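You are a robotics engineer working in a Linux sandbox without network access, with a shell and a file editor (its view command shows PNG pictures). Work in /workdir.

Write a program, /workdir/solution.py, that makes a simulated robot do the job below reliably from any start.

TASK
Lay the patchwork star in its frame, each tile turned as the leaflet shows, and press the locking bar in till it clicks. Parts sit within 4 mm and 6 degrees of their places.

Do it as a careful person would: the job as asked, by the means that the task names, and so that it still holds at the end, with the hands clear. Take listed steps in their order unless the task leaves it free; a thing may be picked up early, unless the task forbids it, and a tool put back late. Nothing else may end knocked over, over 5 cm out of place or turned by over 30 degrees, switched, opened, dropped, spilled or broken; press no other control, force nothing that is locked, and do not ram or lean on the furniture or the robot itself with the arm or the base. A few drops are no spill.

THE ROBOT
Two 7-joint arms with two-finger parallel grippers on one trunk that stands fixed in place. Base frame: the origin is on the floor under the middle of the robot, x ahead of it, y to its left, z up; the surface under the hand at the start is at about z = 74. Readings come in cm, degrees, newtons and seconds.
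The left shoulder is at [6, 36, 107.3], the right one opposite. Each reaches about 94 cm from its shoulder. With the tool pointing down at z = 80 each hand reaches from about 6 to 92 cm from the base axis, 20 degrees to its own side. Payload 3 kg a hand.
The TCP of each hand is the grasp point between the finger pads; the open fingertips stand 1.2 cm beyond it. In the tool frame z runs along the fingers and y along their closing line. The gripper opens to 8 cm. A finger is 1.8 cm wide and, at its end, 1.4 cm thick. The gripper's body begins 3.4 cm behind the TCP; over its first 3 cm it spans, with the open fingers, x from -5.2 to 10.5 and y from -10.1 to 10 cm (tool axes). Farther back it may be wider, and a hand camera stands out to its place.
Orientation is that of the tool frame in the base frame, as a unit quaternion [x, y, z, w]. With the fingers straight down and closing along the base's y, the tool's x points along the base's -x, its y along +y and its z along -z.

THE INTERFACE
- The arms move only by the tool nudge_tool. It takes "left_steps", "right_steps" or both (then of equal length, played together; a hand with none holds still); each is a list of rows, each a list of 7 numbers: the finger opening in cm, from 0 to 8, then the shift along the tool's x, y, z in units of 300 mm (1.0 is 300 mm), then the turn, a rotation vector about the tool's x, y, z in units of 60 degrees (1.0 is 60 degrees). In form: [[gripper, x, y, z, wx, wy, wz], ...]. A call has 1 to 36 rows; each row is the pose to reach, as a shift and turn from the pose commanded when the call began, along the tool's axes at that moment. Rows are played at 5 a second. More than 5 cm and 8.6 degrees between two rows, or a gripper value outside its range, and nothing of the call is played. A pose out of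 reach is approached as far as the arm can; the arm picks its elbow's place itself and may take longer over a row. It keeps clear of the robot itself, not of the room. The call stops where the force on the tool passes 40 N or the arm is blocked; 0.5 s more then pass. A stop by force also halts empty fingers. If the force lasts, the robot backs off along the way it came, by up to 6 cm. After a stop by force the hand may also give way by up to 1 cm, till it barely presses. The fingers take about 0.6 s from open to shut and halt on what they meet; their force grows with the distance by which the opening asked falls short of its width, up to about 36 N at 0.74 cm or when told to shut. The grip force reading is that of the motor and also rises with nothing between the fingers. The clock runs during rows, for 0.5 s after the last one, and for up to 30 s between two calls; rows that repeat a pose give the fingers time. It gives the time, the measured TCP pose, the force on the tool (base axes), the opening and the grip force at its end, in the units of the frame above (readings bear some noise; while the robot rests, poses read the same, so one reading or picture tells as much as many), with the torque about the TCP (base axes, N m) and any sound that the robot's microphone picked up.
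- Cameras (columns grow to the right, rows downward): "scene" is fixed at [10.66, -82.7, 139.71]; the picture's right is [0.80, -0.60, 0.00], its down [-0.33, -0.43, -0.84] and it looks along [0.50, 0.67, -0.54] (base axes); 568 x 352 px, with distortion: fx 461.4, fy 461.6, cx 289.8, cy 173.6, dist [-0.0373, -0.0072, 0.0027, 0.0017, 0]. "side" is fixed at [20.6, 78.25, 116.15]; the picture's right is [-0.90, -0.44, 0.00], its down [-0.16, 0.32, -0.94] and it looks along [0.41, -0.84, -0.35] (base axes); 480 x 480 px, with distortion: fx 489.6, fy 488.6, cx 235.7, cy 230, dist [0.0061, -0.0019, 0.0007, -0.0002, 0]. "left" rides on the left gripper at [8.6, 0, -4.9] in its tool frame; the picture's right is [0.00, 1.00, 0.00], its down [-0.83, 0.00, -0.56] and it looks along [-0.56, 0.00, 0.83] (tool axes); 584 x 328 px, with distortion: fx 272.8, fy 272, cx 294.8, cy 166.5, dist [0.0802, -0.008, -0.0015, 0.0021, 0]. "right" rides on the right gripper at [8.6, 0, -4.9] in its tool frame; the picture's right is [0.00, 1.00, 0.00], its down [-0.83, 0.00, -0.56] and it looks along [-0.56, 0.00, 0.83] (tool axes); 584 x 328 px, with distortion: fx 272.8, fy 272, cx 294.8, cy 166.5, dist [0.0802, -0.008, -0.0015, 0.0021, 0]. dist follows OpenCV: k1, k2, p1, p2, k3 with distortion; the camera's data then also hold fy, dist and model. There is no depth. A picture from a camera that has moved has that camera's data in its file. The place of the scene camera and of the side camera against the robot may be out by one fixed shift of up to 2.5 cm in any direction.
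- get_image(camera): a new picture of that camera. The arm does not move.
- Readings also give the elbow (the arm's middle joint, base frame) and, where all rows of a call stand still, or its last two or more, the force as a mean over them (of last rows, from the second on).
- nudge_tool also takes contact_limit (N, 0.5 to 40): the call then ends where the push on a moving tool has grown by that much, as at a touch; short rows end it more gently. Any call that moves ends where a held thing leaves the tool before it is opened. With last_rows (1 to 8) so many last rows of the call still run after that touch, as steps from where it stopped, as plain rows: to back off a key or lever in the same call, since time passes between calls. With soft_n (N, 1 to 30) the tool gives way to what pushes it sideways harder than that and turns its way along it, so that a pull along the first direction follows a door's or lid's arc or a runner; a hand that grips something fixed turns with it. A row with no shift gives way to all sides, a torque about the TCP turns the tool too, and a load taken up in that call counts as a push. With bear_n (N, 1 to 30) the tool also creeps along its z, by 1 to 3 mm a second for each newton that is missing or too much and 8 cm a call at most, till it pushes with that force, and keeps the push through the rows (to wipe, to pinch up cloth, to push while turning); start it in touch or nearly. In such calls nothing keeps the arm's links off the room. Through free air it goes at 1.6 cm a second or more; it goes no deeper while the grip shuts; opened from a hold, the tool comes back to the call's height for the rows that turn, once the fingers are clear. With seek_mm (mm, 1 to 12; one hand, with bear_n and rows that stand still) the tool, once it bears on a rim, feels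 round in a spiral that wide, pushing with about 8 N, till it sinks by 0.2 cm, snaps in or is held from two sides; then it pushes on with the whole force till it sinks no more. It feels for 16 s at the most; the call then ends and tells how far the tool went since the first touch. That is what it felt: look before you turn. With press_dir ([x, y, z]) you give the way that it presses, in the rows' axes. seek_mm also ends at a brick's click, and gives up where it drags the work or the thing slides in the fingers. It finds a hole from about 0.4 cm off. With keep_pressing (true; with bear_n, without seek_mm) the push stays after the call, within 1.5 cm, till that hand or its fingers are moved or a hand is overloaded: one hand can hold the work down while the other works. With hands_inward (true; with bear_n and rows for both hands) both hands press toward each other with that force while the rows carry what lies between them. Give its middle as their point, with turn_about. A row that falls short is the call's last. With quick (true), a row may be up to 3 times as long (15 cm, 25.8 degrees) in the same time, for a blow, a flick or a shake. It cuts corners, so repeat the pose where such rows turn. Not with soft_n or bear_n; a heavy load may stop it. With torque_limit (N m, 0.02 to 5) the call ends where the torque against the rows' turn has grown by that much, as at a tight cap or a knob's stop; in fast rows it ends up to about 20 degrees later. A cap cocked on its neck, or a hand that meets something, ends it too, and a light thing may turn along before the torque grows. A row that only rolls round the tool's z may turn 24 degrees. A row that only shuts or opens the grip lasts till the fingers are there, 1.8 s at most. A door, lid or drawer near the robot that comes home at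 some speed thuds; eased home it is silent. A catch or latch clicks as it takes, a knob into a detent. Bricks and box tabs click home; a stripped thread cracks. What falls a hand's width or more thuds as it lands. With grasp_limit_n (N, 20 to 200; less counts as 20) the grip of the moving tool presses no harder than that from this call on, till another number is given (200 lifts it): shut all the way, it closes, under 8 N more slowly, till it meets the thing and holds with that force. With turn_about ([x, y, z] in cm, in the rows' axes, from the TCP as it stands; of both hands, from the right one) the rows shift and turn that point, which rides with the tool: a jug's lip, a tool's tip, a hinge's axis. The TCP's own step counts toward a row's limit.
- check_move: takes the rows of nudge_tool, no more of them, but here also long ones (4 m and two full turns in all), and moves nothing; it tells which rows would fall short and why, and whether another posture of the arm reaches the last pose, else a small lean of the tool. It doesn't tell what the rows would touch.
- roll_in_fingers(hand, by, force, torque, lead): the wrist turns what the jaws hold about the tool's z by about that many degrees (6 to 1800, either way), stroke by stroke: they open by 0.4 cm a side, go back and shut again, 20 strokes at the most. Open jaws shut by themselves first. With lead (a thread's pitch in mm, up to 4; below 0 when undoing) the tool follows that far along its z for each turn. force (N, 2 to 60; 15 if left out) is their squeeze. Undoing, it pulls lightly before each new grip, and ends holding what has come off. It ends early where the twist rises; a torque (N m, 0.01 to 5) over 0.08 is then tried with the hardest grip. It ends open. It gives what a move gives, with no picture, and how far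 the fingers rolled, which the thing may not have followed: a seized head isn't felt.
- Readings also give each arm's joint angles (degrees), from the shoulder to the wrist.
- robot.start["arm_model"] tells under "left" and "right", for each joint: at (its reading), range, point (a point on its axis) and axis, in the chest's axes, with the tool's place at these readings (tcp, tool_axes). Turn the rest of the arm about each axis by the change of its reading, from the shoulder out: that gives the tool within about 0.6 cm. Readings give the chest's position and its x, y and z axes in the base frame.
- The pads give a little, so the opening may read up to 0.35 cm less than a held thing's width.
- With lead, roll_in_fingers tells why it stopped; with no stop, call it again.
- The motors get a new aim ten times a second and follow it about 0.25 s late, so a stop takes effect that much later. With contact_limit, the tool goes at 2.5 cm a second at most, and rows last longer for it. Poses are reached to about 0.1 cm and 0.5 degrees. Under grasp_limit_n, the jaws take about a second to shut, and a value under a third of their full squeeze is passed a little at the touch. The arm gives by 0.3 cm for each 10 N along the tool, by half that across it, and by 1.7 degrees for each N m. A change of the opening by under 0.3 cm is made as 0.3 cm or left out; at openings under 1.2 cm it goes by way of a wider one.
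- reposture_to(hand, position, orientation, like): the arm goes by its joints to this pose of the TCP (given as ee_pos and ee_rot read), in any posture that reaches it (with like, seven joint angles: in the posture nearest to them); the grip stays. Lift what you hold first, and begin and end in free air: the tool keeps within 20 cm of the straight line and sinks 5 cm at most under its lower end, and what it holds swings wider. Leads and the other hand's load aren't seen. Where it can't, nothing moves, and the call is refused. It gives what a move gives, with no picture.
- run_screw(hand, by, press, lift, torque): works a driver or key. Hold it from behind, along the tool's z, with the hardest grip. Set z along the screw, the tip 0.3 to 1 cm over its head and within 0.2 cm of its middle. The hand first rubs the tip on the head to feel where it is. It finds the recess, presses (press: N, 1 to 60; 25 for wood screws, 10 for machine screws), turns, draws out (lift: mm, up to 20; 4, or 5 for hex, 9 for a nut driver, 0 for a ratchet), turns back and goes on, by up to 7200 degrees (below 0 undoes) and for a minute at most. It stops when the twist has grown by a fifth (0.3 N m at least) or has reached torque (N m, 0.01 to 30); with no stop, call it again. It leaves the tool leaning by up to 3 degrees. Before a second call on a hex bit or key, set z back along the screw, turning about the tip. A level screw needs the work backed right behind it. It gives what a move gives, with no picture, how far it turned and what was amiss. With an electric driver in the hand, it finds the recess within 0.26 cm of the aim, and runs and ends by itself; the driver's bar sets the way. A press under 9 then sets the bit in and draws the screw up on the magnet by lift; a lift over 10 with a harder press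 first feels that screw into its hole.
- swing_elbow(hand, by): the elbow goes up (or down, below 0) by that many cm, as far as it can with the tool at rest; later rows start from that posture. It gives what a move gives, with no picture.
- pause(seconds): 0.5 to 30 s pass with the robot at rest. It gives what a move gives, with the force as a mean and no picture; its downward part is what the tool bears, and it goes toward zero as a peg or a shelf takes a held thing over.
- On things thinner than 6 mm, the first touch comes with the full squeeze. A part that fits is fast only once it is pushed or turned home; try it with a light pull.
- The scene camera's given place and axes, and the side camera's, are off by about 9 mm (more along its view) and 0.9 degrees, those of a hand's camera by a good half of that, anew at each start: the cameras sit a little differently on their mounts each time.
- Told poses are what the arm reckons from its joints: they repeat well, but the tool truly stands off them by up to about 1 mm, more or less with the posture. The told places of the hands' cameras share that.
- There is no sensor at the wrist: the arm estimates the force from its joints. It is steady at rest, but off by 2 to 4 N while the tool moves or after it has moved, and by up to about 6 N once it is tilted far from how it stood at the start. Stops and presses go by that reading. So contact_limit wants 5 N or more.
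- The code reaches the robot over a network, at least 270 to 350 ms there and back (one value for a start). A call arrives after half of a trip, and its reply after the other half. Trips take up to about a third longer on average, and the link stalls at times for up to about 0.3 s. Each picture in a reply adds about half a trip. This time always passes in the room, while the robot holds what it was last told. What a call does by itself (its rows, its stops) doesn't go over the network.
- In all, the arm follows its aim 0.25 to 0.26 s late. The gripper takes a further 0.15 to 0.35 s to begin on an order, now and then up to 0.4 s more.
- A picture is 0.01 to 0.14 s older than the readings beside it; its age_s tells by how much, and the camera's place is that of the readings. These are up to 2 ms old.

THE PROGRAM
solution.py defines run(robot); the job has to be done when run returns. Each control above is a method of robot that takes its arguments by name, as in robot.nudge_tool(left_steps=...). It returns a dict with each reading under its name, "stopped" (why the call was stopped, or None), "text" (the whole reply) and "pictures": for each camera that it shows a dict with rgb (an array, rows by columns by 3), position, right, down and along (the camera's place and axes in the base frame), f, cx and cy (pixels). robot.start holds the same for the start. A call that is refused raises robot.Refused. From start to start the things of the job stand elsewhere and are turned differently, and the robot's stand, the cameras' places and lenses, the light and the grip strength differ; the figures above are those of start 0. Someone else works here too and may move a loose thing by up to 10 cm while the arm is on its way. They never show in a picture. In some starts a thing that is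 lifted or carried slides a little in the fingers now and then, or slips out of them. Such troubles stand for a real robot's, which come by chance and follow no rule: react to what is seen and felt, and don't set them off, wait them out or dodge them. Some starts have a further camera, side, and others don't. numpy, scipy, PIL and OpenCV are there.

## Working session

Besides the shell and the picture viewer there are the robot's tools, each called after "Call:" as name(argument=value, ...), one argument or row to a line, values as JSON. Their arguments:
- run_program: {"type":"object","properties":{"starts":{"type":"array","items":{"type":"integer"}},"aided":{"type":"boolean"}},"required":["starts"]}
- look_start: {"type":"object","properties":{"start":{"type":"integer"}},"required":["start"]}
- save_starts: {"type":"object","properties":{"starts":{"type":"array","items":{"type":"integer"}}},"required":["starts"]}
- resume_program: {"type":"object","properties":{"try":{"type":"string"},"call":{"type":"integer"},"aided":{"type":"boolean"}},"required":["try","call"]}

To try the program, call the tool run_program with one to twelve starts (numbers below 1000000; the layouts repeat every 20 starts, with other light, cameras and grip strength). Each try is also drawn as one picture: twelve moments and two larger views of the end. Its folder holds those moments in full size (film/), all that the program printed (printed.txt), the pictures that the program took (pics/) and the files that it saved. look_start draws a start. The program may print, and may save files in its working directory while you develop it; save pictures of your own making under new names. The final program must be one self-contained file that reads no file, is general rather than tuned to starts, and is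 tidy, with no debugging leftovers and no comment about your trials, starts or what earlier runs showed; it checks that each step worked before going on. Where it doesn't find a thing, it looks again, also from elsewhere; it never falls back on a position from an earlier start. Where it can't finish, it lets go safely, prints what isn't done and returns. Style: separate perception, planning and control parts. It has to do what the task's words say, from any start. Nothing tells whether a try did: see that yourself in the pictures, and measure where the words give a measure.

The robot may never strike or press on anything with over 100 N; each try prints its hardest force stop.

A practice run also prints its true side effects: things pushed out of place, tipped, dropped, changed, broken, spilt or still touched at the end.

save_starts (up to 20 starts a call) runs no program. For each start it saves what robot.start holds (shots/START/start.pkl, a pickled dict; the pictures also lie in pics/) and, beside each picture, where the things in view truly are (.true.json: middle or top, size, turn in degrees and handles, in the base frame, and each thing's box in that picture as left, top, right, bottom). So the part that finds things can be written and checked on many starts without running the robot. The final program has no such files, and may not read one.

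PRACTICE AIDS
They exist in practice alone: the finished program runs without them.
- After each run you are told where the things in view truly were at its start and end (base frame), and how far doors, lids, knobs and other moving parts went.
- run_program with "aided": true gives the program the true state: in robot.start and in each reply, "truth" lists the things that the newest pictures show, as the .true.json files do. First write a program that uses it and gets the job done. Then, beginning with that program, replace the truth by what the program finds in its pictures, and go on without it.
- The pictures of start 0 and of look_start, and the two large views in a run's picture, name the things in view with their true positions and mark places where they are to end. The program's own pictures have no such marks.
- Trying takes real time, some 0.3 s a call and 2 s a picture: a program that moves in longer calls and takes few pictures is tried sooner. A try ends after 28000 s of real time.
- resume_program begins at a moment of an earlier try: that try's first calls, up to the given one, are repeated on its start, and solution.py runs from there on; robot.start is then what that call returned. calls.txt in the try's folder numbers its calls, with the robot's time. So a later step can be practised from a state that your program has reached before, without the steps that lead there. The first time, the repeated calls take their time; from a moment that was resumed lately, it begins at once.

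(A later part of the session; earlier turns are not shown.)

View /workdir/view/sheet.png

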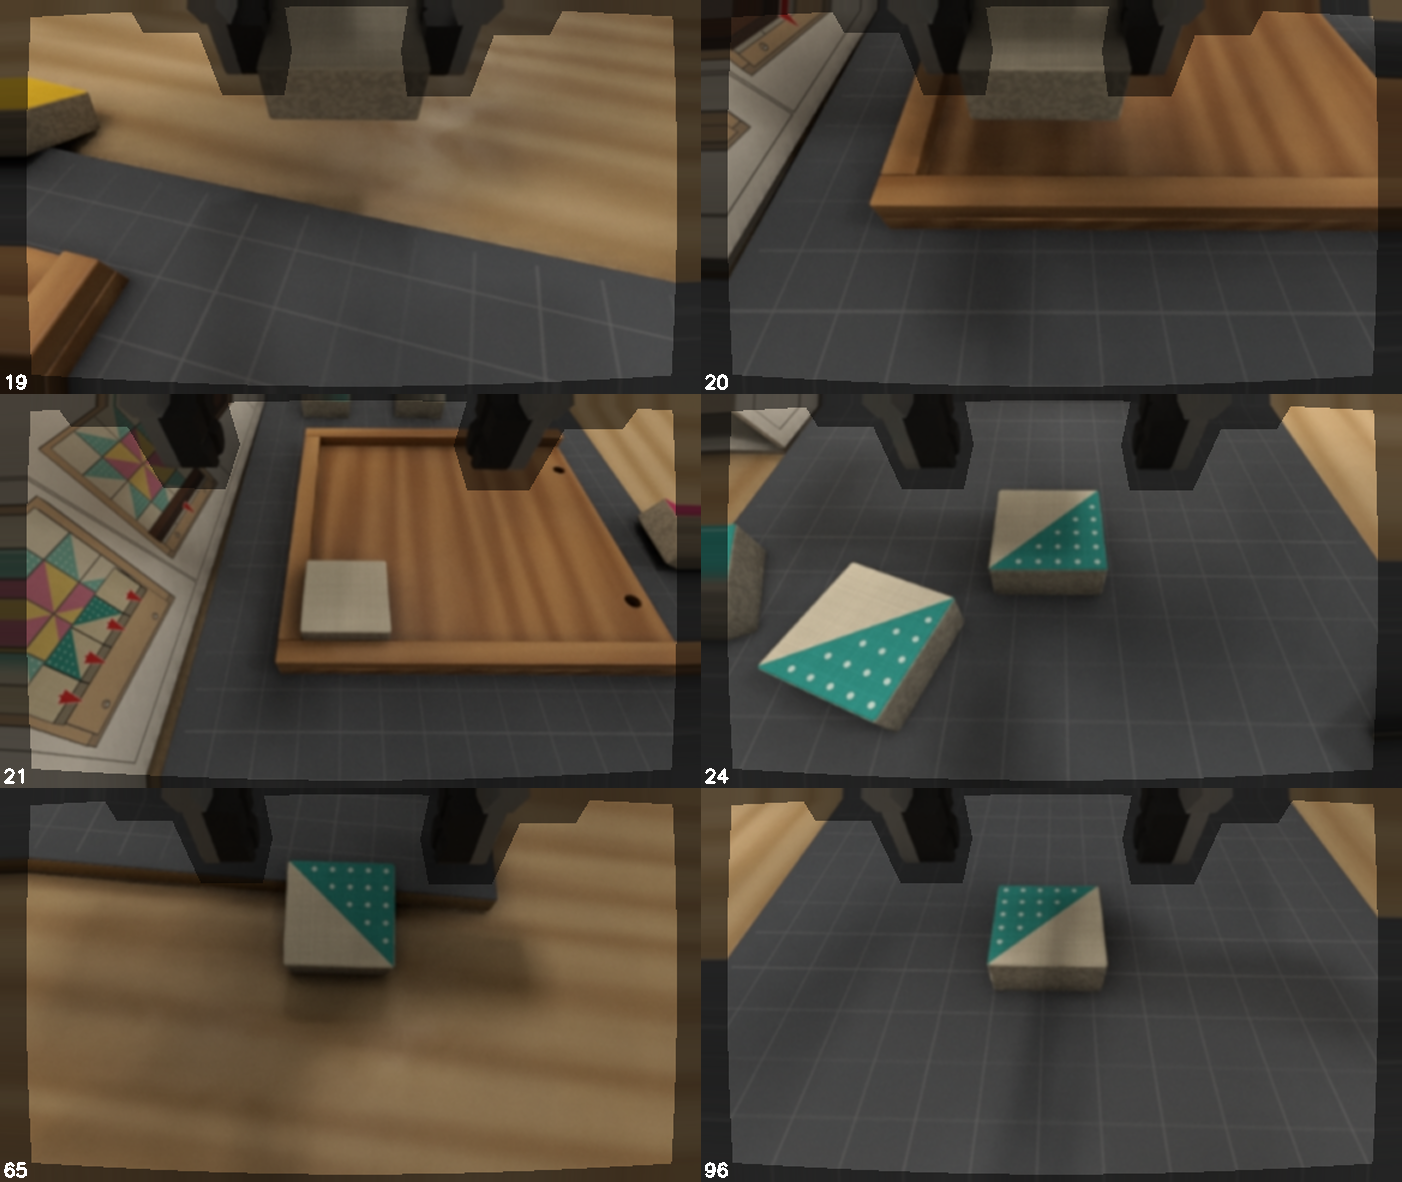

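```bash
cd /workdir && for s in 0 7; do grep -E "track_frame|pic [0-9]+" runs/008_start$s/log.txt | grep -B1 track_frame | grep -v "^--" | paste - - | awk '{print $3,substr($4,1,1),$8,$9,$11}' | tr -d '(' | tr '\n' ';' ; echo; done; grep -E "stopped|PRINT.*slip" runs/008_start*/log.txt | cut -c1-250; tail -30 runs/008_start7/log.txt | cut -c1-220
```

```text
17 l 67.29 -8.95 y-0.1;20 l 67.40 -9.00 y-0.0;21 l 67.43 -8.97 y-0.0;27 l 67.42 -8.98 y0.0;28 l 67.41 -8.99 y-0.1;31 r 67.41 -8.99 y-0.1;32 r 67.24 -8.89 y-0.1;35 r 67.19 -8.93 y0.0;36 r 67.22 -8.92 y-0.0;39 r 67.22 -8.92 y-0.0;40 r 67.21 -8.77 y-0.3;43 r 67.21 -8.77 y-0.3;44 r 67.21 -8.74 y-0.3;47 r 67.19 -8.79 y-0.2;48 r 67.21 -8.73 y-0.3;51 r 67.21 -8.80 y-0.2;52 r 67.25 -8.75 y-0.2;55 l 67.41 -8.89 y-0.2;56 l 67.40 -8.85 y-0.1;59 l 67.41 -8.91 y-0.2;60 l 67.41 -8.86 y-0.1;63 l 67.41 -8.86 y-0.1;64 l 67.42 -8.84 y-0.2;72 l 67.42 -8.84 y-0.1;73 l 67.44 -8.85 y-0.2;76 l 67.39 -8.90 y-0.1;77 l 67.38 -8.81 y-0.3;83 r 67.38 -8.81 y-0.3;84 r 67.22 -8.81 y-0.5;92 l 67.31 -8.75 y-0.4;
17 l 72.35 -3.95 y-0.0;20 l 72.45 -3.99 y-0.1;21 l 72.37 -4.02 y-0.1;24 r 72.37 -4.02 y-0.1;25 r 72.34 -3.94 y-0.2;29 r 72.34 -3.94 y-0.2;30 r 72.36 -3.88 y-0.0;33 r 72.36 -3.83 y-0.1;34 r 72.34 -3.87 y-0.2;37 r 72.27 -3.85 y-0.2;38 r 72.35 -3.88 y-0.1;41 r 72.35 -3.88 y-0.1;42 r 72.33 -3.88 y-0.2;45 l 72.34 -3.95 y-0.1;46 l 72.34 -3.97 y-0.2;52 r 72.34 -3.82 y-0.2;53 r 72.37 -3.85 y-0.1;56 l 72.41 -4.01 y-0.0;57 l 72.38 -4.01 y-0.1;79 l 72.38 -3.97 y0.0;80 l 72.37 -4.00 y-0.2;
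runs/008_start7/log.txt:  #251 433s r (72.49 -11.03 80.13 y90 t1) e [  5.99 -18.52   0.08] 67.6 F [ 1.3 -0.5  0.6] gap 3.51/3.5 q7 -5/17 stopped in row 4 (right hand): the held thing left the tool; the commanded pose is now the measured one 
runs/008_start7/log.txt:PRINT the star tile of row 2, place 4: the tile slipped out of the fingers
runs/008_start7/log.txt:  #437 711s r (81.75 -37.08 76.50 y-109 t1) e [0.02 0.02 0.15] 0.1 F [1.1 0.9 1.8] gap 4.37/3.5 q7 107/-109 stopped in row 9 (right hand): the force on the tool changed by as much as was asked; the commanded pose now l 
runs/008_start7/log.txt:  #512 811s r (81.73 -37.13 76.47 y-109 t1) e [-0.06 -0.04  1.77] 0.2 F [ 0.  -0.2  1.5] gap 3.55/3.5 q7 106/-109 stopped in row 5 (right hand): the held thing left the tool; the commanded pose is now the measured one 
runs/008_start7/log.txt:PRINT the pinwheel tile of row 3, place 3: the tile slipped out of the fingers
  #553 867s r (81.71 -37.06 80.19 y-109 t0) e [-0.   -0.02  0.02] 0.1 F [0.3 0.9 0.1] gap 4.33/3.5 q7 106/-109  
  #554 pic 113 right
measure_held -> [0.09 0.01 0.59] z-axis [ 0. -0. -1.] x-axis [1. 0. 0.] was [0.   0.   0.75] z-axis [-0. -0. -1.] x-axis [ 1. -0. -0.]
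  #555 check right hand would fall short: row 25, 26, 27 (row 25: joint 7 at its end (1 is at the shoulder); short by 0.6 cm and 154.0 degrees; another posture of the arm reaches the last pose)
  #556 pic 114 right
measure_held -> [0.13 0.   0.56] z-axis [ 0. -0. -1.] x-axis [1. 0. 0.] was [0.09 0.01 0.59] z-axis [ 0. -0. -1.] x-axis [1. 0. 0.]
set_aside 
  #558 870s r (81.73 -37.16 80.19 y-109 t0) e [ 0.04 -0.05 -0.01] 0.1 F [-0.7 -1.  -0.1] gap 4.33/3.5 q7 106/-108  
  #559 873s r (81.73 -37.16 76.53 y-109 t1) e [ 0.03 -0.03  0.15] 0.1 F [-0.4 -0.5  3.8] gap 4.33/3.5 q7 106/-108  
  #560 874s r (81.73 -37.16 76.53 y-109 t1) e [ 0.   -0.04  0.08] 0.2 F [ 0.8 -0.3  1.2] gap 5.03/5.0 q7 106/-108  
  #561 876s r (81.73 -37.16 80.53 y-109 t1) e [ 0.05 -0.06  0.02] 0.2 F [-0.5  0.7 -0.3] gap 5.03/5.0 q7 106/-108  
bring_tile ======== the pinwheel tile of row 3, place 3 attempt 11
approach right pinwheel (81.77 -37.03 75.93 y70.6 t0.0) cost 0.0 open 5.7
  #563 879s r (81.77 -37.03 81.18 y-109 t0) e [ 0.04 -0.06  0.07] 0.2 F [ 1.2 -2.1  0.4] gap 5.74/5.7 q7 106/-108  
  #564 pic 115 right
update_tiles -> pin(81.71 -37.18 75.90 y70.4 t0.0)
  #565 881s r (81.70 -37.18 81.15 y-110 t0) e [ 0.04 -0.04  0.06] 0.2 F [ 0.1  1.2 -0.1] gap 5.74/5.7 q7 106/-109  
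  #566 884s r (81.70 -37.18 76.65 y-110 t0) e [ 0.04 -0.04  0.06] 0.2 F [-0.1 -0.5  0.6] gap 5.74/5.7 q7 106/-109  
  #567 885s r (81.70 -37.18 76.65 y-110 t0) e [ 0.03 -0.04  0.07] 0.2 F [-0.2 -1.   1. ] gap 4.37/3.5 q7 106/-109  
  #568 887s r (81.70 -37.18 80.19 y-110 t0) e [-0.01 -0.04  0.07] 0.2 F [-0.4  0.3 -0.9] gap 4.37/3.5 q7 106/-109  
  #569 pic 116 right
measure_held -> [0.05 0.01 0.61] z-axis [ 0.01  0.   -1.  ] x-axis [1.   0.   0.01] was [-0.    0.    0.75] z-axis [-0. -0. -1.] x-axis [ 1. -0. -0.]
  #570 check right hand would fall short: row 25, 26, 27 (row 25: joint 7 at its end (1 is at the shoulder); short by 0.5 cm and 154.0 degrees; another posture of the arm reaches the last pose)
  #571 pic 117 right
measure_held -> [0.14 0.01 0.56] z-axis [ 0.  0. -1.] x-axis [1. 0. 0.] was [0.05 0.01 0.61] z-axis [ 0.01  0.   -1.  ] x-axis [1.   0.   0.01]
set_aside 
  #573 890s r (81.72 -37.16 80.19 y-110 t0) e [-0.03 -0.06  0.06] 0.3 F [-0.4  0.2 -0.9] gap 4.37/3.5 q7 106/-109  
  #574 893s r (81.72 -37.16 76.54 y-110 t1) e [ 0.05 -0.03  0.15] 0.3 F [1.2 0.4 2.3] gap 4.37/3.5 q7 106/-109  
  #575 895s r (81.72 -37.16 76.54 y-110 t1) e [-0.02 -0.03  0.07] 0.3 F [-0.2 -0.1  0.6] gap 5.03/5.1 q7 106/-109  
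  #576 897s r (81.72 -37.16 80.54 y-110 t1) e [ 0.02 -0.04  0.07] 0.3 F [1.2 0.1 0.6] gap 5.03/5.1 q7 106/-109  
```

```bash
cd /workdir; ls; ls dev dev/src; wc -l dev/src/*.py
```

```text
__pycache__
dev
pics
runs
shots
solution.py
start0
view
dev:
build.sh
cal004.pkl
col.py
debug.py
lib.py
m2.py
m3.py
mont.py
scenes.pkl
sheet.py
src
t1.py
t10.py
t11.py
t2.py
t3.py
t4.py
t5.py
t6.py
t7.py
t8.py
t9.py
v.py
x6.py
xbase.py

dev/src:
10_geometry.py
20_things.py
30_views.py
32_tiles.py
34_frame.py
36_bar.py
37_calibration.py
38_scene.py
50_reach.py
52_tiles_plan.py
70_arm.py
72_workplace.py
74_tile_layer.py
90_run.py
  141 dev/src/10_geometry.py
   89 dev/src/20_things.py
  364 dev/src/30_views.py
  148 dev/src/32_tiles.py
   83 dev/src/34_frame.py
   73 dev/src/36_bar.py
   70 dev/src/37_calibration.py
  142 dev/src/38_scene.py
   81 dev/src/50_reach.py
  198 dev/src/52_tiles_plan.py
   97 dev/src/70_arm.py
  113 dev/src/72_workplace.py
  191 dev/src/74_tile_layer.py
    9 dev/src/90_run.py
 1799 total
```

```bash
cd /workdir/dev/src; cat 00*.py 10_geometry.py 20_things.py
```

```text
"""Lay the patchwork star in its frame and press the locking bar in.

Lengths are in cm and angles in degrees unless noted. A pose is a 4x4 matrix
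that takes a thing's own axes to the robot's base frame.
"""
import itertools
import math
from dataclasses import dataclass, field

import cv2
import numpy as np
from scipy.spatial.transform import Rotation

# =============================================================================
# Geometry
# =============================================================================
X, Y, Z = np.eye(3)


def unit(v):
    return v / np.maximum(np.linalg.norm(v, axis=-1, keepdims=True), 1e-12)


def rotation(axis, degrees):
    return cv2.Rodrigues(np.asarray(axis, float) * math.radians(degrees))[0]


def pose(position=(0, 0, 0), axes=np.eye(3)):
    matrix = np.eye(4)
    matrix[:3, :3], matrix[:3, 3] = axes, position
    return matrix


def shift(x=0.0, y=0.0, z=0.0):
    return pose((x, y, z))


def turn(axis, degrees):
    return pose(axes=rotation(axis, degrees))


def inverse(p):
    return pose(-p[:3, :3].T @ p[:3, 3], p[:3, :3].T)


def apply(p, points):
    return np.asarray(points, float) @ p[:3, :3].T + p[:3, 3]


def turn_between(a, b):
    """Rotation vector (degrees, in the axes of a) that takes pose a to pose b."""
    return Rotation.from_matrix(a[:3, :3].T @ b[:3, :3]).as_rotvec(degrees=True)


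def separation(a, b):
    """Distance and angle between two poses."""
    return np.linalg.norm(a[:3, 3] - b[:3, 3]), np.linalg.norm(turn_between(a, b))


def blend(a, b, share):
    position = a[:3, 3] + share * (b[:3, 3] - a[:3, 3])
    return pose(position, a[:3, :3] @ rotation(turn_between(a, b), share))


def wrap(degrees, period=360.0):
    return (degrees + period / 2) % period - period / 2


def yaw_of(p):
    return math.degrees(math.atan2(p[1, 0] - p[0, 1], p[0, 0] + p[1, 1]))


def tilt_of(p):
    return math.degrees(math.acos(np.clip(p[2, 2], -1, 1)))


def level_pose(position, yaw):
    return pose(position, rotation(Z, yaw))


def tool_down(position, yaw=0.0, lean=0.0):
    """Tool pose with the fingers down. At yaw 0 the camera is on the robot's
    side; a positive lean raises the camera, so that it looks more steeply."""
    return pose(position, rotation(Z, yaw) @ rotation(Y, 180 + lean))


CUBE_CORNERS = np.array(list(itertools.product((-1.0, 1.0), repeat=3)))


@dataclass
class Box:
    pose: np.ndarray
    half: np.ndarray

    @staticmethod
    def spanning(xs, ys, zs):
        low, high = np.sort([xs, ys, zs], axis=1).T
        return Box(pose((low + high) / 2), (high - low) / 2)

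    def moved(self, by):
        return Box(by @ self.pose, self.half)

    def corners(self, margin=0.0):
        return apply(self.pose, CUBE_CORNERS * (self.half + margin))

    def blocks(self, eye, points, margin=0.0):
        """Which lines of sight from the eye to the points pass through the box."""
        into = inverse(self.pose)
        start = apply(into, eye)
        way = apply(into, points) - start
        way = np.where(np.abs(way) < 1e-9, 1e-9, way)
        a, b = (-self.half - margin - start) / way, (self.half + margin - start) / way
        enter, leave = np.minimum(a, b).max(-1), np.maximum(a, b).min(-1)
        return (enter < leave) & (enter < 1) & (leave > 0)


class Solids:
    """Several boxes, stacked for quick distance tests."""

    def __init__(self, boxes):
        self.poses = np.array([box.pose for box in boxes])
        self.halves = np.array([box.half for box in boxes])

    def gap(self, other, at):
        """The least distance to other solids when these stand at a pose (by separating axes)."""
        poses = at @ self.poses
        ways = other.poses[None, :, :3, 3] - poses[:, None, :3, 3]
        local = np.abs(np.einsum("nmk,mkj->nmj", ways, other.poses[:, :3, :3]))
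        rough = (local - other.halves).max(-1) - np.linalg.norm(self.halves, axis=1)[:, None]
        i, j = np.nonzero(rough < 3.0)
        if not len(i):
            return 3.0
        a, b = poses[i, :3, :3], other.poses[j, :3, :3]
        rows_a, rows_b = a.transpose(0, 2, 1), b.transpose(0, 2, 1)
        crossed = np.cross(rows_a[:, :, None], rows_b[:, None]).reshape(-1, 9, 3)
        axes = unit(np.concatenate([rows_a, rows_b, crossed + 1e-6 * Z], axis=1))
        gaps = (np.abs(axes @ ways[i, j, :, None]) - np.abs(axes @ a) @ self.halves[i, :, None]
                - np.abs(axes @ b) @ other.halves[j, :, None])
        return min(float(gaps.max(1).min()), 3.0)


# =============================================================================
# The things of the job and the hand, each in its own axes
# =============================================================================
TABLE_Z = 74.0
MAT_THICKNESS, TRAY_HEIGHT = 1.0, 3.0

# A tile's origin is its middle; its teal or magenta corner lies towards +x +y.
TILE_SIZE, TILE_HEIGHT = 4.4, 1.8
TILE_HALF = np.array([TILE_SIZE, TILE_SIZE, TILE_HEIGHT]) / 2
TILE_COLOURS = {"plain": ("cream", "cream"), "star": ("teal", "cream"),
                "pinwheel": ("magenta", "yellow")}

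# The leaflet's pattern, row by row from the far wall and from left to right:
# each tile's kind and the corner in which its teal or magenta half lies.
FAR_LEFT, NEAR_LEFT, NEAR_RIGHT, FAR_RIGHT = 0, 90, 180, 270
PATTERN = (
    (("plain", FAR_LEFT), ("star", NEAR_LEFT), ("star", NEAR_RIGHT), ("plain", FAR_LEFT)),
    (("star", FAR_RIGHT), ("pinwheel", NEAR_LEFT), ("pinwheel", FAR_LEFT), ("star", FAR_LEFT)),
    (("star", NEAR_RIGHT), ("pinwheel", NEAR_RIGHT), ("pinwheel", FAR_RIGHT), ("star", NEAR_LEFT)),
    (("plain", FAR_LEFT), ("star", FAR_LEFT), ("star", FAR_RIGHT), ("plain", FAR_LEFT)))

# The frame's origin is the middle of the tile field, on its floor; x points
# from the open side to the far wall.
FRAME_INNER, FRAME_OUTER, FRAME_NEAR = 8.96, 10.15, -10.75
FRAME_BASE, FRAME_WALL = 0.8, 0.88
HOLE_X, HOLE_RADIUS = -9.76, 0.44

# The bar's origin is its middle; x runs along it and the pegs point to -z.
BAR_HALF = np.array([8.88, 0.76, 0.9])
PEG_X, PEG_RADIUS, PEG_LENGTH = 6.0, 0.4, 0.6

# The leaflet's origin is the middle of its foot; it leans back towards +x.
LEAFLET_WIDTH, LEAFLET_HEIGHT, LEAFLET_LEAN = 42.0, 29.7, 18.0

CAMERA_MOUNT = pose((8.6, 0.0, -4.9), np.array([[0.0, -0.8267, -0.5626],
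                                                [1.0, 0.0, 0.0],
                                                [0.0, -0.5626, 0.8267]]))
FINGERTIP, FINGER_WIDTH, FINGER_THICKNESS, WIDE_OPEN = 1.2, 1.8, 1.4, 8.0


@dataclass(frozen=True)
class Cell:
    row: int
    column: int
    kind: str
    yaw: float

    def pose(self, pitch=FRAME_INNER / 2):
        """The tile's pose in the frame, with the rows and columns `pitch` apart."""
        first = 0.75 * FRAME_INNER
        return level_pose((first - pitch * self.row, first - pitch * self.column, TILE_HALF[2]), self.yaw)

    def __str__(self):
        return f"the {self.kind} tile of row {self.row + 1}, place {self.column + 1}"


CELLS = [Cell(i, j, *entry) for i, row in enumerate(PATTERN) for j, entry in enumerate(row)]


def frame_boxes(p):
    across, along = (-FRAME_OUTER, FRAME_OUTER), (FRAME_NEAR, FRAME_OUTER)
    wall, height = np.array([FRAME_INNER, FRAME_OUTER]), (0, FRAME_WALL)
    boxes = [Box.spanning(along, across, (-FRAME_BASE, 0)), Box.spanning(wall, across, height),
             Box.spanning(along, wall, height), Box.spanning(along, -wall, height)]
    return [box.moved(p) for box in boxes]


def leaflet_boxes(p):
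    sheet = Box.spanning((0, 0.4), (-LEAFLET_WIDTH / 2, LEAFLET_WIDTH / 2), (0, LEAFLET_HEIGHT))
    stand = Box.spanning((3.0, 16.0), (-LEAFLET_WIDTH / 2, LEAFLET_WIDTH / 2), (0, 9.0))
    return [sheet.moved(p @ turn(Y, LEAFLET_LEAN)), stand.moved(p)]


def finger_boxes(gap):
    boxes = []
    for side in (-1, 1):
        inner = side * gap / 2
        boxes.append(Box.spanning((-0.9, 0.9), (inner, inner + side * 1.4), (-0.9, FINGERTIP)))
        boxes.append(Box.spanning((-1.1, 1.1), (inner, inner + side * 2.7), (-3.4, -0.9)))
    return boxes


def hand_boxes(gap):
    return finger_boxes(gap) + [
        Box.spanning((-3.2, 3.2), (-10.3, 10.3), (-10.0, -3.2)),
        Box.spanning((-5.4, 10.7), (-2.8, 2.8), (-10.0, -3.2)),
        Box.spanning((-6.5, 6.5), (-6.5, 6.5), (-30.0, -10.0))]

cat: '00*.py': No such file or directory
```

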